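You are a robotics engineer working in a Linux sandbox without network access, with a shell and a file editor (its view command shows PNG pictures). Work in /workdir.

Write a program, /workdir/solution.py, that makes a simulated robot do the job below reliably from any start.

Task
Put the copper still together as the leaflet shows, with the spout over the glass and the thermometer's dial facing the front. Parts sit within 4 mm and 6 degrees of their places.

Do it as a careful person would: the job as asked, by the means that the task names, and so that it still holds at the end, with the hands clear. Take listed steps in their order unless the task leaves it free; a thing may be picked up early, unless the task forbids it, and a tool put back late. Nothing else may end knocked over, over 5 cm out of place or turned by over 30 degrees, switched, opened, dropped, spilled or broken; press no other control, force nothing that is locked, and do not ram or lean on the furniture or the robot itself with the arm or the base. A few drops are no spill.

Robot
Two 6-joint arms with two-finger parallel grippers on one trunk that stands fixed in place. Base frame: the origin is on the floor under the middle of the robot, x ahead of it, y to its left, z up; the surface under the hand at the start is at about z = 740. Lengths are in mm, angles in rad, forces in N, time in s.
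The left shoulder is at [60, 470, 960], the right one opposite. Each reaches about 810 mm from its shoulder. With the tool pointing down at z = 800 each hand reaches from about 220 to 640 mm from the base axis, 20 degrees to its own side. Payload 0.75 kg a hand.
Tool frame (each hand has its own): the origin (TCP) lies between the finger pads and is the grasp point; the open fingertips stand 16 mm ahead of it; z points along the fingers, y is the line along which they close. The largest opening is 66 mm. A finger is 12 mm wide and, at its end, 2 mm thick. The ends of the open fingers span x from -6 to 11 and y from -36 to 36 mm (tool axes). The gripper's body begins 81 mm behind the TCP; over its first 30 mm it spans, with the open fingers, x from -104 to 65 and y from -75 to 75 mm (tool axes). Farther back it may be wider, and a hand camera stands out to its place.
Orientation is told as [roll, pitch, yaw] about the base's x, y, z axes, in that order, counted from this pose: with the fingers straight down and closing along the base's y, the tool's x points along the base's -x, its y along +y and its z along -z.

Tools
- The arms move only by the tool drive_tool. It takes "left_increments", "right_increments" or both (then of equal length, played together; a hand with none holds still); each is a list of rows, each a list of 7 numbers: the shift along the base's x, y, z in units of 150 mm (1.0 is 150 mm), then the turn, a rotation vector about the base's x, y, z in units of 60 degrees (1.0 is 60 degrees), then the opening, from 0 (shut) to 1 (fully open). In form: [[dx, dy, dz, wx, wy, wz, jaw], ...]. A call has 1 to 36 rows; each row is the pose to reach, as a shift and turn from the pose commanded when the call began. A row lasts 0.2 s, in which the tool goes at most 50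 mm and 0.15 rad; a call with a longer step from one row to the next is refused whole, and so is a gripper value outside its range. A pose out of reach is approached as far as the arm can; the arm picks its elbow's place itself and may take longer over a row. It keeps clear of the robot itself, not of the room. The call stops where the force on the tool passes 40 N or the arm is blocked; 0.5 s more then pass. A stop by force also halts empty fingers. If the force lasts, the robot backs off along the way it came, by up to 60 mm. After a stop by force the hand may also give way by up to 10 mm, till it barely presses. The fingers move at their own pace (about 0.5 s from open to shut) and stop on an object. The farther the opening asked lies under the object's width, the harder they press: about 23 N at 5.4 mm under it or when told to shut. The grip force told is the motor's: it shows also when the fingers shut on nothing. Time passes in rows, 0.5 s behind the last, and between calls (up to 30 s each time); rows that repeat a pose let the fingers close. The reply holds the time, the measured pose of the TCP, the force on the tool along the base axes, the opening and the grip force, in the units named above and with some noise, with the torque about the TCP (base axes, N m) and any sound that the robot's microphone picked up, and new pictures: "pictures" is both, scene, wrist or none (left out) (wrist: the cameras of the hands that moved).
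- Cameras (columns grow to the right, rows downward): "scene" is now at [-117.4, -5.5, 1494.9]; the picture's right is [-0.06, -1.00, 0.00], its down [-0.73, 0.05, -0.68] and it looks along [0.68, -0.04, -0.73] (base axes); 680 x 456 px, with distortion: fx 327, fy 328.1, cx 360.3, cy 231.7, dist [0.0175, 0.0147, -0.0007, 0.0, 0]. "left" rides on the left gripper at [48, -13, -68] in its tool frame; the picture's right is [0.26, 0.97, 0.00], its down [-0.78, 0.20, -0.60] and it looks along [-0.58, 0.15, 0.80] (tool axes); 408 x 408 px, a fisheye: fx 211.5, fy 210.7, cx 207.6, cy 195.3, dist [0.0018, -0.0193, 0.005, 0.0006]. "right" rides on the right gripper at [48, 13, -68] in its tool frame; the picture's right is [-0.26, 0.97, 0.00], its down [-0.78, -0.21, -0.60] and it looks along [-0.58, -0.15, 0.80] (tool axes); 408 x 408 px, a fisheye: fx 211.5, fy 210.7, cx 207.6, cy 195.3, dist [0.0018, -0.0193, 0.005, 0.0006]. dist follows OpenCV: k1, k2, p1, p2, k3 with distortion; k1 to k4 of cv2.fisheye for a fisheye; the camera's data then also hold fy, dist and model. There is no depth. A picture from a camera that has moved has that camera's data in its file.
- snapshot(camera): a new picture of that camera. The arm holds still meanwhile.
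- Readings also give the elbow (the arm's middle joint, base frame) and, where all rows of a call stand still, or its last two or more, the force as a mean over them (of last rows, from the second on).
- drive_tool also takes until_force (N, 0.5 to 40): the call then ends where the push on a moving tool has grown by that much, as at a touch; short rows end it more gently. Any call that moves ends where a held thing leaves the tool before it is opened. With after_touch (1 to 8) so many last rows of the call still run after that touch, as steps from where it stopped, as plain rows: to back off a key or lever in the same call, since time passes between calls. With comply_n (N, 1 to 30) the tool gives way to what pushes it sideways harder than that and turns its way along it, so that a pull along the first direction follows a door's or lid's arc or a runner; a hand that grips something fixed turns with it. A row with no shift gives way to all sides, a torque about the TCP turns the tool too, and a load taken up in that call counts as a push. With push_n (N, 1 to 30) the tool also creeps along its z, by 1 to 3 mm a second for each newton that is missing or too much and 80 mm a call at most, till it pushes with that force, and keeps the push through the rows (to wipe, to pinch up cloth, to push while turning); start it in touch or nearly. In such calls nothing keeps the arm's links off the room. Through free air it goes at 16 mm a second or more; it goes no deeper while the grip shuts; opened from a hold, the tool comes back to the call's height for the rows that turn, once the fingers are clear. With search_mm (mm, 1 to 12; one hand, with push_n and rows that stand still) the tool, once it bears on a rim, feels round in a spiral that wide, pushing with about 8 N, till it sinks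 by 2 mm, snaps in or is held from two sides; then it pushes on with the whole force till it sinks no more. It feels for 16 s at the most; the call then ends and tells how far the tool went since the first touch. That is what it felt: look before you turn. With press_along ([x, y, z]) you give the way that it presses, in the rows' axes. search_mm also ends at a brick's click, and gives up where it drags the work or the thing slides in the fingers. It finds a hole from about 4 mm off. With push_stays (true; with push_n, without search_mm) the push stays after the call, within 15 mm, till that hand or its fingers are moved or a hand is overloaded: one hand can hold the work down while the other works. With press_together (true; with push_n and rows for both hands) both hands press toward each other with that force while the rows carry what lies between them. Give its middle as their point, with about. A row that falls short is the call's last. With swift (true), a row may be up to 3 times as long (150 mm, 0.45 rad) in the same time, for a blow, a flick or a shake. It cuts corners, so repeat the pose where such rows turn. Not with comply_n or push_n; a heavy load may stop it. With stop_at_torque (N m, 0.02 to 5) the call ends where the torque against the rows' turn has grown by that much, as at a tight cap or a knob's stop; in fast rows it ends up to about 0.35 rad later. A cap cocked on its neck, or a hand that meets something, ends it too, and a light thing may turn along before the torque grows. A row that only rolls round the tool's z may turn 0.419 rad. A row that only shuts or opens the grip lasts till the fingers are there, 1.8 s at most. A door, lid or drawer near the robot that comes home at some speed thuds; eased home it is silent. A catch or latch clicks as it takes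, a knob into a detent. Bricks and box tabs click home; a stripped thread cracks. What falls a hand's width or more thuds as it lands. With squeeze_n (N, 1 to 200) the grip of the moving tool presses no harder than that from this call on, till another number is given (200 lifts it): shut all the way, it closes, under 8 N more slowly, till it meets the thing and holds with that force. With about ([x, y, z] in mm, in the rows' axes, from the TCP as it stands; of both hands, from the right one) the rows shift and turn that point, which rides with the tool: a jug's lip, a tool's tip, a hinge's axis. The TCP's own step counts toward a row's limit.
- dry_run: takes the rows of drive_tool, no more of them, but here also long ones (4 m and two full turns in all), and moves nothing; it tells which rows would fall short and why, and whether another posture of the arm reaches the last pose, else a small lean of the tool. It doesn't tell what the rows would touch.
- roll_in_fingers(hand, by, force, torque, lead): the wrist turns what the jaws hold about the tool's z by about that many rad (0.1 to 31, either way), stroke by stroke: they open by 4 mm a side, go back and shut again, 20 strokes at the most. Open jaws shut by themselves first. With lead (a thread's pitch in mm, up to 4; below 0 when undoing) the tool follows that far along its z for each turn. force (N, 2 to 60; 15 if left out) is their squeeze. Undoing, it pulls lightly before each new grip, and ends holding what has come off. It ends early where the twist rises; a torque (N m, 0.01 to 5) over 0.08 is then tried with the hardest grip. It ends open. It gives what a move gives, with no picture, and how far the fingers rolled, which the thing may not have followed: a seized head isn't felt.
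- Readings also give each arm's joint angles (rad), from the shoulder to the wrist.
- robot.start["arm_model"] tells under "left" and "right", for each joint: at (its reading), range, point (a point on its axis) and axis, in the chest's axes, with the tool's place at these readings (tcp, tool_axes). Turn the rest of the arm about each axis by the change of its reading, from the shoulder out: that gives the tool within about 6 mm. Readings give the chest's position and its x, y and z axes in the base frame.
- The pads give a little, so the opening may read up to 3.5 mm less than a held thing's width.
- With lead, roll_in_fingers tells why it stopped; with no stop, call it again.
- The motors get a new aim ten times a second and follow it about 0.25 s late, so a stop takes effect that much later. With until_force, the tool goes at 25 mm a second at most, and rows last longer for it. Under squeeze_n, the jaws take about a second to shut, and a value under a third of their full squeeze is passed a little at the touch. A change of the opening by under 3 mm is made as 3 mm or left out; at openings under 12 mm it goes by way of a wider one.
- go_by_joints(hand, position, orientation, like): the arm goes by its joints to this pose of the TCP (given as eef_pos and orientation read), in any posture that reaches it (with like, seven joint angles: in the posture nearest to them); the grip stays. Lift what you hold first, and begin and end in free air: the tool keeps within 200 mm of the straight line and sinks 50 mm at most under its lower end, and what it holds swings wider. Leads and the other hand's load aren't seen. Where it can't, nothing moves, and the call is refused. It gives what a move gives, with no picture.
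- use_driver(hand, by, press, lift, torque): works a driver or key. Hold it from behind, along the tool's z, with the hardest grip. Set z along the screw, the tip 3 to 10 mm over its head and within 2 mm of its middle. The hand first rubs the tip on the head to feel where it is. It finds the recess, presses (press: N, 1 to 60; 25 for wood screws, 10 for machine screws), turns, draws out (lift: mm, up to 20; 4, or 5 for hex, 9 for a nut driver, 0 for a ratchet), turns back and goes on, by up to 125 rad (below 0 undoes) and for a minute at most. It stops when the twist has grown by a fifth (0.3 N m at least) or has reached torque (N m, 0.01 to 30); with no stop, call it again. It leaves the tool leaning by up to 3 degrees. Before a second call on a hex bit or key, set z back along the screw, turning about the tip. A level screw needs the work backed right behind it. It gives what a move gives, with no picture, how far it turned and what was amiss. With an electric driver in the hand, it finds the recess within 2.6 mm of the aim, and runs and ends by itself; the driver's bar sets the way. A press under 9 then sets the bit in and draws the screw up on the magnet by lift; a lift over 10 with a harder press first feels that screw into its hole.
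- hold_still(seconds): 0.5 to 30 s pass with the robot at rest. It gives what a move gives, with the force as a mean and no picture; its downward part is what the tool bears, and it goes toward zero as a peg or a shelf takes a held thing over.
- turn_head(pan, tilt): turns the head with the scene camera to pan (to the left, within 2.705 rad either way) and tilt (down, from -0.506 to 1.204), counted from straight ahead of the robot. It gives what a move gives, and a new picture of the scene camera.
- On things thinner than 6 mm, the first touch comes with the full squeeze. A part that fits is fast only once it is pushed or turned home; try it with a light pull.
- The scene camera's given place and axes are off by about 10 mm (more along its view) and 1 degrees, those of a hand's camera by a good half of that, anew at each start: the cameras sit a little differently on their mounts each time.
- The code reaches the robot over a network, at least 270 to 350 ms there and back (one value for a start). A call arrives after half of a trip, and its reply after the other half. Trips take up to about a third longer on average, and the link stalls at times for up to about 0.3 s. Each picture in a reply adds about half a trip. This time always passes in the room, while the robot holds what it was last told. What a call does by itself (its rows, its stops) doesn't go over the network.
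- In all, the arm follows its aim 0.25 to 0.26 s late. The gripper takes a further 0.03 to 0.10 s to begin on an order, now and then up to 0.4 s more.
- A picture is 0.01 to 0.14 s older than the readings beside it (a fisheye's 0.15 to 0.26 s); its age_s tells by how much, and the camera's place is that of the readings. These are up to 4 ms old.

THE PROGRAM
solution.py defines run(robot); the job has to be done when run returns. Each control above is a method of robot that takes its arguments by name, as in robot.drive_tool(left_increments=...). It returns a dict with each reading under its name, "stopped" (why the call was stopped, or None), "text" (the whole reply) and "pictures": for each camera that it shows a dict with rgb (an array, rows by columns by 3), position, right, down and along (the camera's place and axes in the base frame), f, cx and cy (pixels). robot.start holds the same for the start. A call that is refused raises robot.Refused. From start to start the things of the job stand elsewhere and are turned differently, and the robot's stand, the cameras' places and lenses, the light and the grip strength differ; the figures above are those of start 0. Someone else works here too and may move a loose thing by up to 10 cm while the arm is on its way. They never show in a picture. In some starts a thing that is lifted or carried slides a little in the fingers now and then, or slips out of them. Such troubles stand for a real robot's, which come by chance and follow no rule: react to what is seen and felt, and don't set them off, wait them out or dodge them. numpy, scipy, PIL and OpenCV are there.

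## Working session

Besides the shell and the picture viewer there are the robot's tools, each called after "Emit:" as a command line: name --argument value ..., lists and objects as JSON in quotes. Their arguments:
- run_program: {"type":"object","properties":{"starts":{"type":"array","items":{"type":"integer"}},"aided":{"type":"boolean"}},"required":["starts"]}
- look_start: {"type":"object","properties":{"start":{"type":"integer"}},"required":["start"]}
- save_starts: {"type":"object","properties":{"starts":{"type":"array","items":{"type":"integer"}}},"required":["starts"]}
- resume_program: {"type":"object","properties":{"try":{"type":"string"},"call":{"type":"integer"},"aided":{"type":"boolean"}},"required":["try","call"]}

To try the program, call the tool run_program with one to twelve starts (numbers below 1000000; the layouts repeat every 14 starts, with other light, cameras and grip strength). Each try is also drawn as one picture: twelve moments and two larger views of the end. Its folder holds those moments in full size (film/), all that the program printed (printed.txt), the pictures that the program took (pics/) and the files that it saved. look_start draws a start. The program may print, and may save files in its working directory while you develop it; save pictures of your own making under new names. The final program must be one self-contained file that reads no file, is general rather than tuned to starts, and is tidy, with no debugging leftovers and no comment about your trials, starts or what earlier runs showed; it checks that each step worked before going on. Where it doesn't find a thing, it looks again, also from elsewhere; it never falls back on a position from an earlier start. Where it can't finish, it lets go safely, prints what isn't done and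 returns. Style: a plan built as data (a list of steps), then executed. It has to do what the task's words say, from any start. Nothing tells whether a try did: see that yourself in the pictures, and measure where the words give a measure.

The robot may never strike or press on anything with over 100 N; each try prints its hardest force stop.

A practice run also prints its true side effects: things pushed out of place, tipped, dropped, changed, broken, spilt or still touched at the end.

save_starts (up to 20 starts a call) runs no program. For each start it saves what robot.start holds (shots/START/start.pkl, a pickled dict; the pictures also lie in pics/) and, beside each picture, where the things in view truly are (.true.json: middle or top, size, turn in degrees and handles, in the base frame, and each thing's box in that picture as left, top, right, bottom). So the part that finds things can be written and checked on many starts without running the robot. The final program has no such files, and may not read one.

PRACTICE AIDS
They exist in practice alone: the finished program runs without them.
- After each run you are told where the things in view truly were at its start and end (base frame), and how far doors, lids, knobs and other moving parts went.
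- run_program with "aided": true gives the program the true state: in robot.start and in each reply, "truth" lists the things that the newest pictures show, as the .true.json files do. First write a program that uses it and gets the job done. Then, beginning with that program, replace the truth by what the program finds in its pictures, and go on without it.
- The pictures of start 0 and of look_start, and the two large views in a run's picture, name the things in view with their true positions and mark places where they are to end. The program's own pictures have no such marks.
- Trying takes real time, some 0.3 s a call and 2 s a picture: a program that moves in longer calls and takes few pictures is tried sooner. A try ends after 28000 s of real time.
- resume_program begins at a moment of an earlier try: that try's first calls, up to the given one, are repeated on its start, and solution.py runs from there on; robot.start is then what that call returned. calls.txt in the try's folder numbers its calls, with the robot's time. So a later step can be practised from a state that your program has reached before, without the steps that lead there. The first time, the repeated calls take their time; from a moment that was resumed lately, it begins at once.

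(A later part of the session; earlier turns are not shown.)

```bash
cd /workdir; cat dev/j_act.py
```

```text
# ---------------------------------------------------------------- acting

PARKED = {hand: np.array([side * 0.6, 0, 1.45, 0, 1.65, side * 0.6]) for hand, side in zip(HANDS, (1, -1))}
SWEEP = [np.array([x, y, TABLE_Z]) for y in (450, 225, 0, -225, -450) for x in (760, 600, 400)]
DITHER = (0, 0, 1.5, -1.5, 0, 3, -3, 1.5, -1.5)  # the aim of each try at a hole, along the camera's line of sight


class Hitch(Exception):
    """A move didn't work out as planned."""


class Worker:
    """Looks for parts, takes them and sets them down, checking each move in the pictures."""

    def __init__(self, robot):
        self.robot, self.world = robot, World(robot)
        self.parked, self.missing, self.confirmed = set(), set(), set()
        self.held_width, self.inspected = 0.0, False

    def follow(self, hand, path, speed, free=True):
        world, arm, name = self.world, self.world.arms[hand], self.world.held(hand)
        self.parked.discard(hand)
        done = arm.follow(path, speed, free)
        world.sync(hand)
        if name and arm.width < 0.3 * self.held_width:
            world.drop(name)
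            raise Hitch(f"the {name} has slipped out of the fingers")
        if not done and free:
            world.doubt_near(world.place(hand)[:3, 3], 80)
            raise Hitch(f"the {hand} arm was stopped")

    def travel(self, hand, joints):
        path = route(self.world, hand, joints)
        if path is None:
            raise Hitch(f"the {hand} arm has no free way")
        self.follow(hand, path, 30.0 if self.world.held(hand) else 42.0)

    def park(self, *hands):
        for hand in hands:
            if hand not in self.parked:
                self.travel(hand, PARKED[hand])
                self.parked.add(hand)

    def reach(self, hand, gripper):
        """Brings the gripper to a pose, or as near as the arm can, with the other arm out of the way."""
        self.park(*(other for other in HANDS if other != hand))
        self.travel(hand, np.clip(drawn_in(self.world, hand, gripper), JOINT_LOW, JOINT_HIGH))

    def glide(self, hand, grippers, speed, free):
        """Goes through these poses, or as near as the arm can."""
        joints = self.world.arms[hand].joints
        path = joints + np.cumsum(wrap(np.diff([joints, *drawn_in(self.world, hand, np.array(grippers), 603.0)], axis=0)), 0)
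        self.follow(hand, np.clip(path, JOINT_LOW - 0.04, JOINT_HIGH + 0.04), speed, free)

    def nudge(self, hand, gripper, speed=10.0, free=True, via=None):
        """A short move, straight or by way of another pose."""
        here = self.world.place(hand) if via is None else via
        count = int(np.max(np.divide(gap(here, gripper), (30, 0.2)))) + 1
        self.glide(hand, [blend(here, gripper, k / count) for k in range(via is None, count + 1)], speed, free)

    def view(self, point, distance, tried, facing=None, floor=SAFE_HEIGHT):
        """Puts a hand's camera where it sees the point, from another side than those tried; returns the hand, if one can."""
        for hand, gripper in viewpoints(self.world, point, distance, floor, tried, facing):
            if route(self.world, hand, self.world.joints_for(hand, gripper)):
                self.reach(hand, gripper)
                self.open_wide(hand)
                tried.append(self.world.place(f"{hand} camera")[:3, 3])
                return hand
        return None

    def open_wide(self, hand):
        if self.world.arms[hand].opening < MAX_OPENING:
            self.world.arms[hand].set_jaws(MAX_OPENING)

    def survey(self):
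        """Finds the parts from above, and learns where each hand's camera and fingers truly are."""
        world = self.world
        for hand in HANDS:
            self.follow(hand, [PARKED[hand]], 42.0)
        self.parked.update(HANDS)
        self.robot.turn_head(pan=0.0, tilt=0.75)
        world.overview([name for name in KIT if name != "thermometer"])
        for hand, side in zip(HANDS, (1, -1)):
            for x, y, lean in ((360, 130, 10), (500, 250, 25), (400, 400, 0)):
                turn = rot_z(np.arctan2(side * (y - 470), x - 60)) @ rot_y(-lean * DEG)
                self.reach(hand, pose((x, side * y, TABLE_Z + 210), turn @ FINGERS_DOWN))
                world.arms[hand].set_jaws(15.0 if x == 500 else MAX_OPENING)
                world.look(hand)

    def account(self, *needed):
        """Makes sure where everything is, and insists on the needed parts."""
        for name in KIT:
            if name != "leaflet" and self.world.trust.get(name) != SURE and (name in needed or name not in self.missing):
                if not self.locate(name):
                    self.missing.add(name)
                    if name in needed:
                        raise Hitch(f"the {name} can't be found")

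    def floor(self, name):
        """How low a hand may go for a look: low only when it is known where everything else is."""
        return 50 if all(self.world.trust.get(other) == SURE for other in KIT if other not in (name, "leaflet")) else SAFE_HEIGHT

    def locate(self, name):
        """Looks for a part where it was last seen or has its perch, then with the head's camera, then all over the table."""
        world, refuted = self.world, []
        likely = [world.centre(name)] if name in world.trust else []
        likely += [world.perch(name)[:3, 3]] if world.perch(name) is not None else []
        world.album = []
        if name in world.trust and self.confirm(name):
            return True
        sweep = sorted(SWEEP, key=lambda spot: np.linalg.norm(spot - likely[0])) if likely else SWEEP
        for spot in likely + ([] if name == "thermometer" else [None] * 3) + sweep:
            if spot is None:
                self.park(*HANDS)
                found = world.overview([name], refuted)
            else:
                spot, world.album = np.r_[spot[:2], TABLE_Z], []
                hand = self.view(spot, 190, [], floor=self.floor(name))
                if hand is None:
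                    continue
                world.look(hand)
                found = world.find(world.picture, name, spot, 190, refuted)
            if found:
                refuted.append(world.centre(name))
                if self.confirm(name):
                    return True
        return False

    def confirm(self, name):
        """Looks at a part from near until two views agree on its pose, and forgets it if they don't."""
        world, part, tried, misses = self.world, KIT[name], [], 0
        if world.frames.parent[name] == "base":
            world.frames.loosen(name, variance(1.5, 2))
        while len(tried) < 8 and misses < 2:
            before, centre, known = world.place(name), world.centre(name), world.trust[name] > ROUGH
            facing = None
            if name == "thermometer" and (world.dial_odds <= 1 or world.frames.parent[name]):
                facing = before[:3, int(world.dial_odds <= 1 or len(tried) % 2)]
            hand = self.view(centre, 60 + 0.7 * part.shape.radius, tried, facing, self.floor(name) if known else SAFE_HEIGHT)
            if hand is None:
                break
            seen, seated = name in world.look(hand, name), world.frames.parent[name] == "base"
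            if not (seen and seated):
                seen = world.find(world.picture, name, centre, 130)
            far, turn = gap(before, part.likest(world.place(name), before))
            note(f"    confirm {name}: seen {seen} moved {far:.1f} {turn / DEG:.1f} settled {seen and world.settled(name)}", err(name, world.place(name)))  # DEV
            if seen and known and far < 5 and turn < 8 * DEG and world.settled(name) and len(tried) > seated:
                world.trust[name] = SURE
                self.confirmed.add(name)
                return True
            misses += not seen or (far > 40 and len(tried) > 2)
        world.forget(name)
        return False

    def take(self, name, hand, grip, width, swivel):
        """Grips a part as planned."""
        world, planned = self.world, self.world.place(name)
        arm, part = world.arms[hand], KIT[name]

        def grasp(back):
            place = part.likest(world.place(name), planned)
            far, turn = gap(place, planned)
            if far > 12 or turn > 10 * DEG:
                raise Hitch(f"the {name} has moved")
            return backed(swivelled(place, swivel) @ grip, back)

        self.reach(hand, grasp(80))
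        arm.set_jaws(opening_for(width, TAKING))
        for back in (28, 0, 0, 0, 0):
            if name not in world.look(hand, name):
                world.doubt(name)
                self.nudge(hand, backed(world.place(hand), APPROACH - back))
                raise Hitch(f"the {name} isn't where it was")
            far, turn = gap(world.place(hand), grasp(back))
            note(f"    approach {back}: off {far:.1f} mm {turn / DEG:.1f} deg", untwist(inverse(grasp(back)) @ world.place(hand))[:3])  # DEV
            if not back and far < 2.5 and turn < 2 * DEG:
                break
            self.nudge(hand, grasp(back), 10.0, back > 0 or far > 15)
        world.touched.add(name)
        self.confirmed, self.inspected = set(), False
        arm.set_jaws(0)
        world.sync(hand)
        hold = inverse(world.place(hand)) @ swivelled(part.likest(world.place(name), planned), swivel)
        hold[1, 3] -= carry(hold, grip[:3, 3])[1]
        note(f"    closed: width {arm.width:.1f} of {width}, grip off", untwist(inverse(grip) @ inverse(hold)) / (1, 1, 1, DEG, DEG, DEG))  # DEV
        if not max(width - 6.5, 0.3) < arm.width < width + 4:
            world.doubt(name)
            arm.set_jaws(opening_for(width, TAKING))
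            self.nudge(hand, backed(world.place(hand)))
            raise Hitch(f"the fingers missed the {name}")
        self.held_width = arm.width
        world.frames.put(name, hand, hold, variance(1.2, 2.0 + abs(swivel) / DEG / 3))

    def lift(self, hand):
        """Raises the held part till it hangs clear, however it swings in the fingers."""
        world, name = self.world, self.world.held(hand)
        start = world.lowest(name)
        for _ in range(4):
            self.nudge(hand, shifted(world.place(hand), LOW_CARRY * UP), 8.0)
            self.watch(hand)
            if world.lowest(name) > start + LOW_CARRY / 2:
                break

    def watch(self, hand, *near):
        """Looks at the held part and at the things that it is to meet, and makes sure that they are there."""
        world, name = self.world, self.world.held(hand)
        seen = world.look(hand, name, *near)
        note("    held", name, untwist(world.frames.between(name, hand)) / (1, 1, 1, DEG, DEG, DEG), f"width {world.arms[hand].width:.1f}") if DEVS["verbose"] else 0  # DEV
        if name in world.picture.missed:
            raise Hitch(f"the {name} doesn't show in the fingers")
        if near and (not seen.keys() & near or world.picture.missed & (set(near) - {"trivet"})):
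            world.doubt(*near)
            raise Hitch(f"the place for the {name} doesn't show")

    def holding(self, hand, station, height, aside=0.0):
        """The gripper's pose that has the held part that high over its place."""
        return shifted(station.place(self.world), height * UP + aside) @ self.world.frames.between(hand, self.world.held(hand))

    def steer(self, hand, station, height, aside, speed, free, via=None):
        """Moves the held part to that height over its place and looks; tells how far it is off sideways, and how high."""
        world, name, gripper = self.world, self.world.held(hand), self.holding(hand, station, height, aside)
        if gap(world.place(hand), gripper)[1] > 25 * DEG or not within_reach(world, hand, gripper):
            raise Hitch(f"the {name} has slid in the fingers")
        self.nudge(hand, gripper, speed, free, via)
        if not free:
            world.jostle(*station.near)
        self.watch(hand, *station.near)
        note("    to", height, aside, "off", (world.place(name) - station.place(world))[:3, 3], world.arms[hand].reply[f"{hand}_contact_force"], dev_seat(name))  # DEV
        return station.miss(world, shifted(world.place(name), -aside))

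    def set_down(self, hand, station):
        """Lowers the held part into its place, tries again a little aside where it catches, and lets go."""
        world, name, entry = self.world, self.world.held(hand), station.entry
        note("  to", station.parent, station.local[:3, 3], round(heading(station.local) / DEG))  # DEV
        self.reach(hand, self.holding(hand, station, entry + HOVER))
        self.watch(hand, *station.near)
        sight = unit((world.place(name) - world.place(f"{hand} camera"))[:3, 3] * (1, 1, 0))
        for attempt, aside in enumerate(np.outer(DITHER, sight)):
            for _ in range(5):
                askew = gap(world.place(name), station.place(world))[1] > 6 * DEG
                sideways, high = self.steer(hand, station, entry + (HOVER if askew else 6), aside, 10.0, True)
                if sideways < 2.5 and abs(high - entry - 6) < 4:
                    break
            via = self.holding(hand, station, entry + 2, aside)
            if entry > 8:
                sideways, high = self.steer(hand, station, entry - 6, aside, 4.0, False, via)
                via = self.holding(hand, station, entry - 6, aside + station.preload(world))
            for press in (station.press, 2.5 * PRESS) if entry <= 8 or high < entry - 2.5 else ():
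                sideways, high = self.steer(hand, station, -press, aside + station.preload(world), 4.0, False, via)
                if high < max(2.0 + 0.3 * attempt, entry / 2 * (press > station.press)):
                    return self.let_go(hand, station)
                if high > entry - 2.5 and sideways > 1.5:
                    break
                via = None
            self.nudge(hand, shifted(world.place(hand), (0, 0, entry + 6 - high)), 5.0)
        world.doubt(*station.near)
        raise Hitch(f"the {name} doesn't go into its place")

    def let_go(self, hand, station):
        """Opens the fingers, backs off and sees how the part has settled."""
        world, arm, name = self.world, self.world.arms[hand], self.world.held(hand)
        arm.set_jaws(opening_for(arm.width + 2, LEAVING))
        place, goal = world.place(name), station.place(world)
        place = pose((*place[:2, 3], goal[2, 3]), turn_onto(place[:3, :3] @ goal[2, :3], UP) @ place[:3, :3])
        cov = on_table(KIT[name], place, 1.2, 1.5) + variance(0.3, 2.5 if name == "thermometer" else 0.8)
        world.frames.put(name, station.parent, inverse(world.place(station.parent)) @ place, cov)
        self.nudge(hand, backed(world.place(hand)), 8.0)
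        world.jostle(*station.near)
        if name not in world.look(hand, name, *station.near):
            world.doubt(name)
        note("    released", dev_seat(name))  # DEV

    def turn_in_place(self, name, goal):
        """Turns a part that stands loose in its hole toward the goal, and stands it up."""
        world, plan = self.world, Moves(self.world, name).twist(goal)
        if plan is None:
            world.doubt(name)
            raise Hitch(f"no hand can turn the {name}")
        (hand, *choice), stations = plan
        self.take(name, hand, *choice)
        self.watch(hand, *goal.near)
        self.glide(hand, [self.holding(hand, station, 2.0) for station in stations], 10.0, False)
        self.watch(hand, *goal.near)
        for height, aside in ((3.0, 0.0), (-goal.press, stations[-1].preload(world))):
            self.steer(hand, stations[-1], height, aside, 4.0, False)
        self.let_go(hand, stations[-1])

    def bring(self, name, goals, stopovers=list):
        """Moves a part to one of its goals or to a stopover on the way there, or else moves away what hinders that."""
        world = self.world
        moves, hand = Moves(world, name, goals, stopovers), world.frames.parent[name]
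        if hand not in HANDS:
            choice = moves.first_grip()
            if choice is None:
                blocker = moves.blocker()
                if blocker:
                    return self.bring(blocker, table_stations(world, blocker, name))
                world.doubt(name)
                raise Hitch(f"no hand can move the {name}")
            hand = choice[0]
            self.take(name, *choice)
            self.lift(hand)
        station = moves.destination(hand)
        if station is None:
            world.doubt(name)
            raise Hitch(f"the {name} can't be set down in this grip")
        self.set_down(hand, station)

    def put_away(self):
        """Sets down on the table whatever a hand holds."""
        world = self.world
        for hand in HANDS:
            name = world.held(hand)
            if name:
                world.look(hand, name)
            if name and name not in world.picture.missed:
                station = Moves(world, name, table_stations(world, name)).destination(hand)
                if station:
                    self.set_down(hand, station)
            if world.held(hand):
                self.lower_blindly(hand)

    def lower_blindly(self, hand):
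        """Takes a part that is held in an unknown way down to a free spot on the table, and lets go there."""
        world, name = self.world, self.world.held(hand)
        gripper = world.place(hand)
        spot = min(free_spots(world, name), key=lambda spot: np.linalg.norm(spot - gripper[:3, 3]), default=gripper[:3, 3])
        lowest = min(world.lowest(name), gripper[2, 3] - 25)
        gripper = shifted(gripper, (*(spot - world.centre(name))[:2], TABLE_Z - lowest))
        self.reach(hand, shifted(gripper, (0, 0, 2 * LOW_CARRY)))
        self.nudge(hand, gripper, 4.0, False)
        world.drop(name)
        self.open_wide(hand)
        self.nudge(hand, backed(world.place(hand)), 8.0)
```

```bash
cd /workdir; cat dev/i_plan.py
```

```text
# ---------------------------------------------------------------- planning

APPROACH, HOVER = 35.0, 25.0  # free way behind a grip, and over a part's entry into its place
PRESS = 3.0  # how far below its place a part is aimed
PRELOAD = 2.0  # how far beyond the side of its hole a leaning part is aimed
REGRIP_COST, TIGHT_COST = 3.5, 6.0
CLEARANCE, LOW_CARRY, SAFE_HEIGHT = 30.0, 35.0, 135.0  # on the way: from things; a load and an empty hand over the table


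class Station:
    """A place for a part: a pose in the frame `parent`, shifted so that its mates meet.
    A mate is a point of the part, another part and the point on that one. `entry` is how deep the part sinks in.
    A part that stands loose in its hole is set down leaning on its side by `lean`, and best in a narrow grip."""

    def __init__(self, parent, local, entry=0.0, mates=(), lean=0.0, cost=0.0):
        self.parent, self.local, self.entry, self.mates, self.lean, self.cost = parent, local, entry, mates, lean, cost
        self.near = [other for other in (parent, *(other for _, other, _ in mates)) if other]
        self.press = 2 * PRESS if lean else PRESS

    def turned(self, angle, cost=0.0):
        return Station(self.parent, self.local @ pose(rot=rot_z(angle)), self.entry, self.mates, self.lean, cost)

    def drawback(self, width):
        return self.cost + REGRIP_COST * (self.lean > 0) * (width > 20)

    def preload(self, world):
        return PRELOAD * (self.lean > 0) * self.place(world)[:3, 0] * (1, 1, 0)

    def miss(self, world, place):
        """How far a part in this pose is off sideways and upward, where it is off most."""
        points = [point for point, _, _ in self.mates] or [(0, 0, 0)]
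        apart = carry(place, points) - carry(self.place(world), points)
        return np.linalg.norm(apart[:, :2], axis=1).max(), apart[:, 2].max()

    def place(self, world):
        place = world.place(self.parent) @ self.local @ pose(rot=rot_y(self.lean))
        if not self.mates:
            return place
        own = np.array([point for point, _, _ in self.mates], float)
        theirs = np.array([carry(world.place(other), point) for _, other, point in self.mates])
        if len(own) == 2:
            place = pose(place[:3, 3], turn_onto(place[:3, :3] @ (own[1] - own[0]), theirs[1] - theirs[0]) @ place[:3, :3])
        return shifted(place, np.mean(theirs - carry(place, own), 0))


def room_at(points, pad, obstacles):
    """The least free room round each set of points."""
    room = np.minimum((2 * (points[..., 2] - TABLE_Z) - pad).min(-1), FAR)
    low, high = points.min(-2) - np.max(pad), points.max(-2) + np.max(pad)
    for shape, place in obstacles:
        corners = carry(place, shape.faces.reshape(-1, 3))
        near = np.all((low < corners.max(0) + FAR) & (high > corners.min(0) - FAR), -1)
        if near.any():
            room[near] = np.minimum(room[near], (shape.distance(carry(inverse(place), points[near])) - pad).min(-1))
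    return room


def arm_room(hand, joints, clouds, pad, obstacles):
    return np.minimum(room_at(clouds, pad, obstacles), room_at(limbs_at(hand, joints), LIMB_RADIUS, obstacles))


def pose_costs(world, hand, grippers, openings, obstacles, moves=(), margin=2.5):
    """How awkward each gripper pose is; the arm also has to reach the poses that `moves` make of them."""
    tilt = np.arccos(np.clip(-grippers[:, 2, 2], -1, 1))
    costs, least = np.full(len(grippers), np.inf), margin - 2
    some = np.flatnonzero(tilt < (85 - 2 * margin) * DEG)
    joints = np.array([world.joints_for(hand, poses) for poses in (grippers[some], *(move(grippers[some]) for move in moves))])
    costs[some] = (tilt[some] / (50 * DEG)) ** 2 + strain(joints, least / 100).max(0)
    costs[some] += TIGHT_COST * np.isinf(strain(joints, margin / 100)).max(0)
    costs[some[np.ptp(joints, axis=0).max(-1) > 1]] = np.inf
    for opening in np.unique(openings):
        chosen = np.isfinite(costs[some]) & (openings[some] == opening)
        points, pad = gripper_points(opening)
        room = arm_room(hand, joints[0, chosen], carry_all(grippers[some[chosen]], points), pad, obstacles)
        costs[some[chosen]] += np.where(room > least, 2 * np.maximum(1 - room / 16, 0) ** 2 + TIGHT_COST * (room < margin), np.inf)
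    return costs


def backed(grippers, by=APPROACH):
    return grippers @ pose((0, 0, -by))


class Moves:
    """The cheapest way to bring a part to one of its goals, setting it down for a new grip where that helps."""

    def __init__(self, world, name, goals=(), stopovers=list):
        self.world, self.name, self.goals, self.stopovers = world, name, list(goals), stopovers
        self.obstacles = world.obstacles(name)
        self.grips, self.widths, self.drawbacks, self.blind = KIT[name].grips

    def costs(self, hand, grippers, openings, entry, margin=2.5):
        return pose_costs(self.world, hand, grippers, openings, self.obstacles,
                          (backed, lambda poses: shifted(poses, (0, 0, entry + HOVER))), margin)

    def grip_costs(self, place, slack, entry):
        return np.array([self.costs(hand, place @ self.grips, opening_for(self.widths, slack), entry) for hand in HANDS])

    def station_costs(self, stations):
        costs = [self.grip_costs(station.place(self.world), LEAVING, station.entry) + 3 * self.blind * (station.entry > 0)
                 + station.drawback(self.widths) for station in stations]
        return np.reshape(costs, (-1, len(HANDS), len(self.grips)))

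    def direct(self):
        """What it costs to end the move, for each hand and grip."""
        return self.station_costs(self.goals).min(0, initial=np.inf)

    def detours(self):
        """The stopovers, the cost of going on from each, and the cost of each hand and grip when they may be used."""
        stations, onward = self.stopovers(), self.direct
        costs = self.station_costs(stations)
        for _ in range(4):
            values = (costs + onward + self.drawbacks).min((1, 2)) + REGRIP_COST
            onward = np.minimum(onward, (costs + values[:, None, None]).min(0, initial=np.inf))
        return stations, values, onward

    def start_costs(self):
        """The turns that the closing fingers may give the part, and for each what it costs to take it by each hand and grip."""
        swivels = KIT[self.name].swivels if self.world.frames.parent[self.name] is None else [0.0]
        place = self.world.place(self.name)
        return swivels, np.array([self.grip_costs(swivelled(place, a), TAKING, 12.0) + 25 * a * a + self.drawbacks for a in swivels])

    def first_grip(self):
        """The hand, its grip, the part's width there and how far the fingers turn the part; None if there is no way."""
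        swivels, start = self.start_costs()
        totals = start + self.direct
        if totals.min() > start.min() + REGRIP_COST:
            totals = start + self.detours[2]
        swivel, hand, index = np.unravel_index(np.argmin(totals), totals.shape)
        note(f"  plan {self.name}: {HANDS[hand]} cost {totals.min():.1f} (direct {(start + self.direct).min():.1f}) width {self.widths[index]} swivel {swivels[swivel] / DEG:.0f} tilt {np.arccos(-(self.world.place(self.name) @ self.grips[index])[2, 2]) / DEG:.0f}")  # DEV
        return (HANDS[hand], self.grips[index], self.widths[index], swivels[swivel]) if np.isfinite(totals.min()) else None

    def blocker(self):
        """A part on the table whose removal would give room for a grip."""
        world = self.world
        for other in sorted(world.parts(), key=lambda other: np.linalg.norm(world.centre(other) - world.centre(self.name))):
            if other != self.name and KIT[other].pinches and world.frames.parent[other] is None:
                trial = Moves(world, self.name, self.goals, self.stopovers)
                trial.obstacles = [thing for thing in self.obstacles if thing[0] is not KIT[other].shape]
                if np.isfinite(trial.start_costs()[1]).sum() > np.isfinite(self.start_costs()[1]).sum() and trial.first_grip():
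                    return other
        return None

    def twist(self, goal):
        """The grip that turns the part best toward the goal without lifting it, and the stations that it passes."""
        place = self.world.place(self.name)
        turn = wrap(heading(place) - heading(goal.place(self.world)))
        turns = np.linspace(turn, 0, int(abs(turn) / (14 * DEG)) + 2)
        stations = [goal.turned(angle) for angle in turns]
        costs = np.maximum.accumulate([self.grip_costs(station.place(self.world), TAKING, -HOVER) for station in stations])
        totals = (costs + self.drawbacks + goal.drawback(self.widths) + (REGRIP_COST * (turns != 0) + 8 * np.abs(turns))[:, None, None])[1:]
        last, hand, index = np.unravel_index(np.argmin(totals), totals.shape)
        note(f"  plan twist {self.name}: {HANDS[hand]} cost {totals.min():.1f} width {self.widths[index]} from {turn / DEG:.0f} to {turns[last + 1] / DEG:.0f}")  # DEV
        return ((HANDS[hand], self.grips[index], self.widths[index], 0.0), stations[:last + 2]) if np.isfinite(totals.min()) else None

    def destination(self, hand):
        """Where to take the part, now that the hand holds it; None if this grip fits nowhere."""
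        grip, opening = self.world.frames.between(hand, self.name), opening_for([self.world.arms[hand].width], LEAVING)

        def costs(stations):
            return np.array([self.costs(hand, (station.place(self.world) @ grip)[None], opening, station.entry, 1.5)[0]
                             + station.drawback(self.world.arms[hand].width) for station in stations])

        stations, totals = self.goals, costs(self.goals)
        if totals.min(initial=np.inf) > REGRIP_COST + 1.5:
            extra, values, _ = self.detours
            stations, totals = stations + extra, np.r_[totals, costs(extra) + np.minimum(values, 50)]
        return stations[np.argmin(totals)] if np.isfinite(totals.min(initial=np.inf)) else None


def free_spots(world, name):
    """Points on the table with room for the part, first those that both hands reach best."""
    part = KIT[name]
    spots = np.array([(x, y, TABLE_Z) for x in range(280, 601, 20) for y in range(-400, 401, 20)])
    reach = np.linalg.norm(part.cloud - part.shape.centre, axis=1).max() + 10
    disc = np.array([around(a, r, z) for a in np.arange(16) * np.pi / 8 for r in (0.3 * reach, 0.65 * reach, reach)
                     for z in (20, 50)])
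    spots = spots[room_at(spots[:, None] + disc, 0, world.obstacles(name)) > 15]
    return spots[np.argsort(np.max([np.linalg.norm(spots - SHOULDER[hand], axis=1) for hand in HANDS], 0))]


def table_stations(world, name, shun=None, count=8):
    """Free places on the table, well spread and far from the part `shun`, with the part lying and turned every way that it can."""
    part, chosen, stations = KIT[name], [], []
    for spot in free_spots(world, name):
        if len(chosen) < count and all(np.linalg.norm(spot - other) > 90 for other in chosen):
            if shun is None or np.linalg.norm(spot - world.centre(shun)) > 260:
                chosen.append(spot)
    rests, down = {"pipe": part.rests[1:], "thermometer": part.rests[1:2]}.get(name, part.rests), -world.place(name)[2, :3]
    if name not in PERCHES and world.frames.parent[name] is None and all(abs(rest[2, 2] + down[2]) > 0.2 for rest in rests):
        rests = [*rests, part.resting(down)]
    for spot, rest in itertools.product(chosen, rests):
        for turn in part.turns(rest, 30):
            place = pose(rot=rot_z(turn)) @ rest
            stations.append(Station(None, shifted(place, (*(spot - carry(place, part.shape.centre))[:2], 0)), cost=2.0 * (rest[2, 2] < 0.9)))
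    if name == "pipe" and world.trust.get("holder") == SURE:
        stations.append(Station("holder", PERCHES[name], 12))
    return stations


def drawn_in(world, hand, grippers, stretch=590.0):
    """Joint angles for these poses, each drawn in till the wrist is within `stretch` of the shoulder."""
    before, behind, _ = world.calibration(hand)
    tools = inverse(before) @ grippers @ inverse(behind)
    wrist = tools[..., :3, 3] - WRIST_TO_TCP * tools[..., :3, 2] - SHOULDER[hand]
    excess = np.linalg.norm(wrist[..., :2], axis=-1) - np.sqrt(np.maximum(stretch ** 2 - wrist[..., 2] ** 2, 0))
    grippers = grippers.copy()
    grippers[..., :2, 3] -= unit(wrist[..., :2]) * np.maximum(excess, 0)[..., None]
    return world.joints_for(hand, grippers)


def within_reach(world, hand, gripper):
    joints = np.clip(world.joints_for(hand, gripper), JOINT_LOW - 0.04, JOINT_HIGH + 0.04)
    return np.all(np.less(gap(world.grippers_at(hand, joints), gripper), (3, 3 * DEG)))


def route(world, hand, goal):
    """A joint path to the goal that passes over everything, with a load level and as low as it can; None if there is none."""
    arm, held = world.arms[hand], world.held(hand)
    points, pad = gripper_points(float(round(arm.width)))
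    if held:
        load = carry(world.frames.between(held, hand), KIT[held].coarse)
        points, pad = np.r_[points, load], np.r_[pad, np.full(len(load), 2.0)]

    def rooms(joints):
        return arm_room(hand, joints, carry_all(world.grippers_at(hand, joints), points), pad, world.obstacles(held))

    legs = int(np.abs(goal - arm.joints) @ (4, 3, 3, 1.3, 1.3, 1.5 if held else 0.6)) + 1
    line = np.linspace(arm.joints, goal, 3 * legs + 1)
    grippers = world.grippers_at(hand, line)
    for gripper, up in zip(grippers if held else (), np.linspace(*grippers[[0, -1], 2, :3], len(line))):
        gripper[:3, :3] = turn_onto(gripper[:3, :3] @ up, UP) @ gripper[:3, :3]
    clouds, level = carry_all(grippers, points), grippers[:, 2, 3]
    along = np.r_[0, np.cumsum(np.linalg.norm(np.diff(clouds[..., :2], axis=0), axis=2).max(1))]
    away = np.array([along, along[-1] - along])
    wanted = np.minimum((rooms(line[[0, -1]])[:, None] + 0.25 * away).min(0), CLEARANCE) - 1

    def at_heights(heights):
        places = np.repeat(grippers[:, None], heights.shape[1], 1)
        places[..., 2, 3] = heights
        joints = line[:, None] + wrap(drawn_in(world, hand, places) - line[:, None])
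        return np.clip(joints, JOINT_LOW, JOINT_HIGH), np.isinf(strain(joints))

    floor = level + TABLE_Z + (LOW_CARRY if held else SAFE_HEIGHT) - clouds[..., 2].min(1)
    floor = np.minimum(floor, (level[[0, -1], None] + away).min(0))
    floor = floor if held else np.maximum(floor, level)
    floor[[0, -1]] = level[[0, -1]]
    heights = floor[:, None] + np.arange(0, 380, 20)
    joints, beyond = at_heights(heights)
    room = rooms(joints.reshape(-1, 6)).reshape(heights.shape)
    tight = (room < wanted[:, None]) | (beyond & (heights < level[:, None]))
    need = np.max(np.where(tight, heights + 20, floor[:, None]), 1)
    if np.any(room[:, -1] < 4) or np.any(room[-1, heights[-1] < need[-2:].max()] < min(3, wanted[-1])):
        return None
    rises = np.r_[0, [need[k:k + 4].max() for k in range(0, 3 * legs, 3)], 0]
    return [*at_heights(np.repeat(np.maximum(rises[:-1], rises[1:]), 3)[:len(line), None])[0][::3, 0], goal]


VIEWS = np.array([place for place, *_ in bar_pinches((0, 0, 0), UP, 0, FINGERTIP) if place[2, 2] < -0.5])


def viewpoints(world, point, distance, floor, tried=(), facing=None):
    """Hands and their poses, that high over the table, for a look at the point from a new side or at a face with that normal."""
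    options = []
    for hand, more in itertools.product(HANDS, (0, 40, 90, 160)):
        grippers = shifted(backed(VIEWS, distance + more), point)
        costs = pose_costs(world, hand, grippers, np.full(len(VIEWS), MAX_OPENING), world.obstacles(), margin=12) + more / 80
        costs[grippers[:, 2, 3] < TABLE_Z + floor] = np.inf
        sights = unit(carry_all(grippers, LENS_AT[None])[:, 0] - point)
        for eye in tried:
            costs += 3 * np.exp((sights @ unit(eye - point) - 1) / 0.12)
        if facing is not None:
            costs += 8 * np.maximum(0.65 - np.abs(sights @ facing), 0)
        costs += 0.15 * np.abs(world.joints_for(hand, grippers) - world.arms[hand].joints).sum(1)
        options += [(costs[k], hand, grippers[k]) for k in np.argsort(costs)[:12:4] if np.isfinite(costs[k])]
    return [option[1:] for option in sorted(options, key=lambda option: option[0])]
```

```bash
cd /workdir; cat dev/e_arm.py dev/f_track.py; cat dev/lg.sh dev/ed.py dev/vs.py dev/zo.py
```

```text
# ---------------------------------------------------------------- arms

SHOULDER = {"left": np.array([60.0, 470.0, 960.0]), "right": np.array([60.0, -470.0, 960.0])}
JOINTS = (((0, 0, 0), 2), ((0, 0, 0), 1), ((60, 0, 300), 1), ((0, 0, 300), 2), ((0, 0, 0), 1), ((0, 0, 0), 2))
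UPPER_ARM, CRANK, FOREARM, WRIST_TO_TCP = np.hypot(60, 300), np.arctan2(60, 300), 300.0, 199.7
LIMB_RADIUS = 48.0
JOINT_LOW = np.array([-2.2, -0.9, 0.42, -1.95, 0.19, -3.0])
JOINT_HIGH = np.array([2.2, 1.215, 2.7, 1.95, 2.15, 3.0])
JOINT_PLAY = np.array([3.1, 21.4, 8.3, 3.2, 5.6, 3.5]) * 1e-3  # how far friction keeps a joint behind its aim
JOINT_SAG = np.array([0, 16, 17, 35, 21, 0]) * 1e-6  # how far weight bends it for each mm of the hand's lever
JOINT_NOISE = np.array([1.0, 2.2, 3.5, 1.8, 2.5, 2.0]) * 1e-3  # scatter of where it comes to rest
JOINT_STEP = np.array([0.6, 2, 1, 1, 1, 1]) * 1e-3  # smaller moves don't count as a change of direction
FINGERS_DOWN = np.diag([-1.0, 1.0, -1.0])


def link(k, angles):
    offset, axis = JOINTS[k]
    t, (a, b) = np.zeros((*np.shape(angles), 4, 4)) + pose(offset), (2, 0) if axis == 1 else (0, 1)
    t[..., a, a] = t[..., b, b] = np.cos(angles)
    t[..., b, a], t[..., a, b] = np.sin(angles), -np.sin(angles)
    return t


def tool_at(hand, joints):
    t = pose(SHOULDER[hand])
    for k in range(6):
        t = t @ link(k, joints[..., k])
    return t @ pose((0, 0, WRIST_TO_TCP))


def limbs_at(hand, joints):
    """Points along the middle of the arm, from halfway up to the elbow out to the wrist."""
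    upper = pose(SHOULDER[hand]) @ link(0, joints[:, 0]) @ link(1, joints[:, 1])
    return np.concatenate([carry_all(upper, np.linspace((30, 0, 150), JOINTS[2][0], 4)),
                           carry_all(upper @ link(2, joints[:, 2]), np.linspace((0, 0, 40), JOINTS[3][0], 7))], 1)


def joints_for(hand, tools):
    """Joint angles for one or many tool poses; the elbow is straight where a pose is out of reach."""
    x, y, z = np.moveaxis(tools[..., :3, 3] - WRIST_TO_TCP * tools[..., :3, 2] - SHOULDER[hand], -1, 0)
    cos = np.clip((x * x + y * y + z * z - UPPER_ARM ** 2 - FOREARM ** 2) / (2 * UPPER_ARM * FOREARM), -1, 1)
    bend, waist = np.arccos(cos), np.arctan2(y, x)
    lean = np.arctan2(np.hypot(x, y), z) - np.arctan2(FOREARM * np.sin(bend), UPPER_ARM + FOREARM * cos)
    c, s, cp, sp = np.cos(waist), np.sin(waist), np.cos(lean + bend), np.sin(lean + bend)
    forearm = np.stack([c * cp, s * cp, -sp, -s, c, 0 * c, c * sp, s * sp, cp], -1).reshape(*c.shape, 3, 3)
    m = forearm @ tools[..., :3, :3]
    return np.stack([waist, lean - CRANK, bend + CRANK, np.arctan2(m[..., 1, 2], m[..., 0, 2]),
                     np.arccos(np.clip(m[..., 2, 2], -1, 1)), np.arctan2(m[..., 2, 1], -m[..., 2, 0])], -1)


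def strain(joints, margin=0.0):
    """Grows as joints come near their ends, and is infinite within the margin of them."""
    room = np.minimum(joints - JOINT_LOW, JOINT_HIGH - joints)
    cost = np.sum(np.maximum(1 - room / (0.3, 0.12, 0.4, 0.6, 0.35, 0.3), 0) ** 2, -1)
    return np.where(room.min(-1) > margin, cost, np.inf)


def stray(a, b):
    """How one or many poses `b` differ from `a`: the shift in the base's axes and the turn in the tool's."""
    return np.concatenate([b[..., :3, 3] - a[:3, 3], rot_log(a[:3, :3].T @ b[..., :3, :3])], -1)


def jacobian(hand, joints):
    return stray(tool_at(hand, joints), tool_at(hand, joints + 1e-4 * np.eye(6))).T / 1e-4


class Arm:
    """Drives one arm along joint paths, making up for the lag that friction and weight give each joint."""

    def __init__(self, robot, hand):
        self.robot, self.hand, self.opening = robot, hand, MAX_OPENING
        self.read(robot.start)
        self.play, self.sides = JOINT_PLAY.copy(), np.zeros(6)
        self.aim = tool_at(hand, self.aim_for(self.joints))
        self.doubt = np.diag(np.r_[np.zeros(6), 0.12 * JOINT_PLAY] ** 2)  # covariance of the aim and of each joint's play
        self.doubt[:6, :6] = variance(4, 1)

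    def read(self, reply):
        roll, pitch, yaw = reply[f"{self.hand}_orientation"]
        self.tool = pose(reply[f"{self.hand}_eef_pos"], rot_z(yaw) @ rot_y(pitch) @ rot_x(roll) @ FINGERS_DOWN)
        self.joints, self.width = joints_for(self.hand, self.tool), reply[f"{self.hand}_width"]
        self.overstretched = reply[f"{self.hand}_joint angles"][3] < CRANK
        self.reply = reply  # DEV

    def aim_for(self, joints):
        """What the joints have to be told so as to come to rest at these angles."""
        levers = -jacobian(self.hand, joints)[2]
        lag = self.sides * self.play - JOINT_SAG * levers
        lag[1] += 16e-6 * self.sides[1] * (levers[1] - 500) - 0.0147 * np.sin(joints[1] + CRANK) - 0.0076
        return joints + lag

    def forget_aim(self):
        self.aim = self.tool
        self.doubt[:6, :6] += variance(12, 2)

    def follow(self, path, speed=30.0, free=True, **options):
        """Goes through the joint angles of `path` at `speed` mm a row; tells whether nothing stopped it."""
        if self.overstretched:
            self.bend_elbow()
        start, aims, paces = self.joints, [joints_for(self.hand, self.aim)], []
        for last, joints in zip([start, *path], path):
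            self.sides = np.where(np.abs(joints - last) > JOINT_STEP, np.sign(joints - last), self.sides)
            aims += [self.aim_for(last), self.aim_for(joints)]
            paces += [40.0, speed]
        rows = [row for a, b, pace in zip(aims, aims[1:], paces) for row in self.rows_between(a, b, pace)]
        done = self.drive([*rows, tool_at(self.hand, aims[-1])], **options)
        dev_follow(self, start, path, aims, None, done, free)  # DEV
        if done and free:
            self.learn(self.joints - start, path[-1] - last)
        return done

    def rows_between(self, a, b, pace):
        marks = tool_at(self.hand, np.linspace(a, b, 7))
        far, turn = 6 * np.max([gap(*pair) for pair in zip(marks, marks[1:])], 0)
        count = np.ceil(max(far / pace, max(turn, np.abs(b - a).max()) / min(pace / 200, 0.13)) - 0.03)
        return tool_at(self.hand, np.linspace(a, b, int(count) + 1)[1:])

    def drive(self, rows, **options):
        while rows:
            turns = [gap(self.aim, row)[1] for row in rows[:36]]
            count = next((k for k, turn in enumerate(turns) if turn > 2.8), len(turns))
            steps = [[*map(float, (row[:3, 3] - self.aim[:3, 3]) / 150),
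                      *map(float, rot_log(row[:3, :3] @ self.aim[:3, :3].T) / (60 * DEG)),
                      float(self.opening / MAX_OPENING)] for row in rows[:count]]
            reply = self.robot.drive_tool(**{f"{self.hand}_increments": steps}, **options)
            self.read(reply)
            self.aim, rows = rows[count - 1], rows[count:]
            if reply["stopped"] or "out of reach" in reply["text"]:
                note("STOP", self.hand, reply["stopped"], [t for t in reply["text"].split("\n") if "reach" in t])  # DEV
                self.forget_aim()
                return False
        return True

    def learn(self, way, last_leg):
        """Corrects the tracked aim and each joint's play from where the joints came to rest."""
        far = np.abs(way).max()
        sliding = np.where(far > 0.3, np.abs(last_leg) > 0.02, way * self.sides > 0.003)
        noise = np.where(sliding, JOINT_NOISE * (1 + min(far, 0.5)), self.play)
        lever = jacobian(self.hand, self.joints)
        rows = np.c_[np.eye(6), -lever * self.sides * sliding]
        self.doubt[:6, :6] += variance(0.2 + min(far, 1), 0.03 + 0.1 * min(far, 1))
        gain = self.doubt @ rows.T @ np.linalg.inv(rows @ self.doubt @ rows.T + lever * noise ** 2 @ lever.T + variance(0.5, 0.17))
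        step = gain @ stray(self.aim, tool_at(self.hand, self.aim_for(self.joints)))
        self.doubt -= gain @ rows @ self.doubt
        self.aim = pose(self.aim[:3, 3] + step[:3], self.aim[:3, :3] @ rot_exp(step[3:6]))
        self.play = np.clip(self.play + step[6:], 0.4 * JOINT_PLAY, 1.6 * JOINT_PLAY)

    def bend_elbow(self):
        """Brings the elbow back when it has swung through straight."""
        roll, pitch, yaw = Rotation.from_matrix(self.tool[:3, :3] @ FINGERS_DOWN).as_euler("xyz")
        self.read(self.robot.go_by_joints(hand=self.hand, position=self.tool[:3, 3].tolist(), orientation=[roll, pitch, yaw],
                                          like=np.insert(self.joints, 2, 0).tolist()))
        self.forget_aim()

    def set_jaws(self, opening, **options):
        self.opening = np.clip(opening, 0, MAX_OPENING)
        self.drive([self.aim] * 2, **options)
        self.doubt[2, 2] += 1.5 ** 2


# ---------------------------------------------------------------- keeping track of where things are

SWAY = variance(0.6, 0.22)  # the share of an arm's error that changes with its posture
FIT_ERROR = variance(0.25, 0.35)
POOR_SUPPORT, GOOD_SUPPORT, FIRM_SUPPORT, MOST_SURPRISE = 0.22, 0.33, 0.45, 5.0
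TRIAL_STARTS = np.random.default_rng(0).normal(size=(900, 6)) * np.linspace(0, 1.6, 900)[:, None] ** 0.5


class Frames:
    """Kalman filter over a tree of frames. Each stands at parent @ given @ own, of which `own` is estimated."""

    def __init__(self):
        self.parent, self.given, self.own, self.slot = {}, {}, {}, {}
        self.cov = np.zeros((0, 0))

    def put(self, name, parent, place, cov):
        """Starts the estimate of a frame afresh; `place` counts from its parent."""
        if name not in self.slot:
            self.slot[name] = slice(len(self.cov), len(self.cov) + 6)
            self.cov = np.pad(self.cov, (0, 6))
        slot = self.slot[name]
        self.cov[slot], self.cov[:, slot] = 0, 0
        self.cov[slot, slot] = cov
        self.parent[name], self.given[name], self.own[name] = parent, np.eye(4), place

    def loosen(self, name, cov):
        self.cov[self.slot[name], self.slot[name]] += cov

    def respin(self, name, turn):
        """Tells the same estimate in axes that are turned by `turn`."""
        slot, back = self.slot[name], transfer(inverse(turn))
        self.own[name] = self.own[name] @ turn
        self.cov[slot] = back @ self.cov[slot]
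        self.cov[:, slot] = self.cov[:, slot] @ back.T

    def fade(self, name, keep, cov):
        """Lets a passing error die away to the share `keep`, while a new one of size `cov` takes over."""
        self.own[name] = twist(keep * untwist(self.own[name]))
        self.cov[self.slot[name]] *= keep
        self.cov[:, self.slot[name]] *= keep
        self.loosen(name, (1 - keep ** 2) * cov)

    def place(self, name):
        return np.eye(4) if name is None else self.place(self.parent[name]) @ self.given[name] @ self.own[name]

    def between(self, name, other):
        return inverse(self.place(other)) @ self.place(name)

    def leverage(self, name, other):
        """How the errors of all frames move `name` against `other`, told in the frame `name`."""
        rows = np.zeros((6, len(self.cov)))
        for frame, sign in ((name, 1), (other, -1)):
            while frame:
                rows[:, self.slot[frame]] += sign * transfer(self.place(frame))
                frame = self.parent[frame]
        return transfer(inverse(self.place(name))) @ rows

    def spread(self, name, other):
        rows = self.leverage(name, other)
        return rows @ self.cov @ rows.T

    def update(self, name, other, seen, weight, pull):
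        """Takes in that `name` is near `seen` against `other`; a motion m from there costs m'Wm / 2 - pull'm."""
        soften = np.linalg.inv(np.eye(6) + weight @ FIT_ERROR)
        weight, pull, rows = soften @ weight, soften @ pull, self.leverage(name, other)
        cross, before, step = self.cov @ rows.T, dict(self.own), np.zeros(len(self.cov))
        gain = cross @ np.linalg.inv(np.eye(6) + weight @ rows @ cross)
        for _ in range(3):
            step = gain @ (pull - weight @ (untwist(inverse(seen) @ self.between(name, other)) - rows @ step))
            self.own = {frame: own @ twist(step[self.slot[frame]]) for frame, own in before.items()}
        self.cov -= gain @ weight @ cross.T
        self.cov = (self.cov + self.cov.T) / 2


class Fit:
    """The pose at which a shape's edges best agree with a picture, given where it is expected."""

    def __init__(self, picture, camera, shape, others, expected, cov, start=None):
        self.place, self.support, self.count, self.surprise = expected if start is None else start, 0.0, 0, 0.0
        cov = cov + FIT_ERROR
        prior = np.linalg.inv(cov)
        roam = cov if start is None else np.linalg.inv(prior + np.linalg.inv(variance(5, 5)))
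        for _ in range(4):
            edges = Edges(picture, camera, shape, self.place, [*others, (shape, self.place)])
            if len(edges) < 14:
                self.support, self.count = 0.0, 0
                return
            lever = np.c_[edges.pull, np.cross(edges.points - self.place[:3, 3], edges.pull)]
            rows = (lever.reshape(-1, 3) @ self.place[:3, :3]).reshape(-1, 6)
            reach = int(np.clip(3 * np.percentile(np.sum(rows @ roam * rows, 1), 85) ** 0.5, 3, 26))
            edges.search(picture, reach)
            mean = untwist(inverse(self.place) @ expected)
            width = max(reach / 7, 1.5)
            starts = self.best_starts(edges, rows, roam, width) if reach > 4 else [np.zeros(6)]
            _, step, shift, weight, pull = max((self.settle(edges, rows, mean, prior, s, width) for s in starts),
                                               key=lambda result: result[0])
            self.at = self.place  # DEV
            self.place, self.weight, self.pull = self.place @ twist(step), weight, pull - weight @ step
            borne_out = edges.support(shift, 1.0)
            self.support, self.count = borne_out.mean(), len(edges)
            self.shows_turn = np.sum(rows[:, 5] ** 2 * (borne_out - GOOD_SUPPORT)) > 60
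            self.surprise = np.sqrt((step - mean) @ prior @ (step - mean))
            self.edges = edges  # DEV
            if np.percentile(np.abs(shift), 90) < 1.5:
                return
            roam = np.linalg.inv(prior + weight / 30)

    @staticmethod
    def best_starts(edges, rows, roam, width):
        trials = TRIAL_STARTS @ np.linalg.cholesky(roam).T
        some = slice(None, None, len(edges) // 70 + 1)
        scores = edges.support(trials @ rows[some].T, 1.3 * width, some).mean(1)
        return [trials[0], *trials[np.argsort(-scores)[:4]]]

    @staticmethod
    def settle(edges, rows, mean, prior, start, width):
        """Pairs edges and solves in turn. Two more unknowns let the outline swell by size and by glare."""
        rows = np.c_[rows, 0.2 * np.linalg.norm(edges.pull, axis=1), 0.15 * np.clip(edges.contrast[:, 0], -1, 1)]
        step, firm = np.r_[start, 0, 0], np.eye(8)
        firm[:6, :6] = prior
        for width in np.geomspace(1.3 * width, 0.9, 7):
            offset, trust = edges.pair(rows @ step, width)
            weighted = rows * (trust / (2 + 4 * width ** 2))[:, None]
            weight, pull = weighted.T @ rows, weighted.T @ offset
            step = np.linalg.solve(weight + firm, pull + np.r_[prior @ mean, 0, 0])
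        shift, stray = rows @ step, step[:6] - mean
        score = edges.support(shift, 1.2).sum() / 3 - stray @ prior @ stray / 2
        spare = weight[:6, 6:] @ np.linalg.inv(weight[6:, 6:] + np.eye(2))
        return score, step[:6], shift, weight[:6, :6] - spare @ weight[6:, :6], pull[:6] - spare @ pull[6:]
#!/bin/bash
# brief log of runs matching the prefix
for d in /workdir/runs/$1*; do echo "== $d"; grep -E "^(STEP|HITCH|STOP|SOUND|END|Trace|[A-Za-z]*Error|  File|  plan)" $d/out.txt | sed -e "s/put the //; s/ in its place//; s/unsure: \[\]//; s/'//g" | cut -c1-${2:-120}; done
def sub(f,a,b,n=1):
    s=open(f).read(); assert s.count(a)>=1,(f,a); open(f,'w').write(s.replace(a,b) if n==0 else s.replace(a,b,n))
def between(f,a,b,new):
    s=open(f).read(); i=s.index(a); j=s.index(b,i) if b else len(s); open(f,'w').write(s[:i]+new+s[j:])
import sys,cv2,glob
from sheet import sheet
ims=[];lb=[];d=None
for a in sys.argv[1:]:
    if '_' in a: d=glob.glob('/workdir/runs/'+a.replace('_','_start'))[0]; continue
    ims.append(cv2.imread(f'{d}/v{int(a):03d}.jpg')); lb.append(d[-3:]+'#'+a)
k=len(ims); sz=816 if k<=2 else 600 if k<=4 else 470
sheet([cv2.resize(i,(sz,sz),interpolation=cv2.INTER_AREA) for i in ims],'/workdir/pics/s.png',min(k,2 if k<=4 else 3),lb)
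# zoom overlay: zo.py 017_49 name mm n n n  -> undistorted crop round the part (or a local point), raw + overlay
from lib import *
import sys
from sheet import sheet
DEVS['out']=open('/dev/null','w')
ims=[];lb=[];pt=None;size=390
for a in sys.argv[1:]:
    if '_' in a: d=glob.glob('/workdir/runs/'+a.replace('_','_start'))[0]; continue
    if a.isalpha(): name=a; mm=KIT[a].shape.radius*1.2; pt=KIT[a].shape.centre; continue
    if a.endswith('mm'): mm=float(a[:-2]); continue
    if ',' in a: pt=np.array(eval(a),float); continue
    w,p=restore(f'{d}/w{int(a):03d}.pkl'); w.look(p.eye.split()[0]); cam=w.place(p.eye); T=w.place(name)
    c=carry(inverse(cam),carry(T,pt)); z=unit(c); x=unit(np.cross(z,cam[2,:3])) if abs(z@cam[2,:3])<.97 else unit(np.cross([0,1,0],z)); y=np.cross(z,x)
    v,u=np.mgrid[-mm:mm:size*1j,-mm:mm:size*1j]; px=p.project(c+u[...,None]*x+v[...,None]*y).astype(np.float32)
    im=np.ascontiguousarray(cv2.remap(p.rgb,px,None,cv2.INTER_CUBIC).clip(0,255).astype(np.uint8)[:,:,::-1])
    for n in w.parts():
        if n=='leaflet': continue
        e=Edges(p,cam,KIT[n].shape,w.place(n),w.bodies(p.eye),900); q=carry(inverse(cam),e.points); q=q*(np.linalg.norm(c)/(q@z))[:,None]-c
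        for s in np.c_[q@x,q@y]: cv2.circle(im,tuple((((s+mm)/2/mm*(size-1))*8).round().astype(int)),6,(0,255,0) if n==name else (255,255,0),-1,cv2.LINE_AA,3)
    ims.append(im); lb.append(f'{d[-3:]}#{a} d{np.linalg.norm(c):.0f}')
sheet(ims,'/workdir/pics/s.png',3,lb)
```

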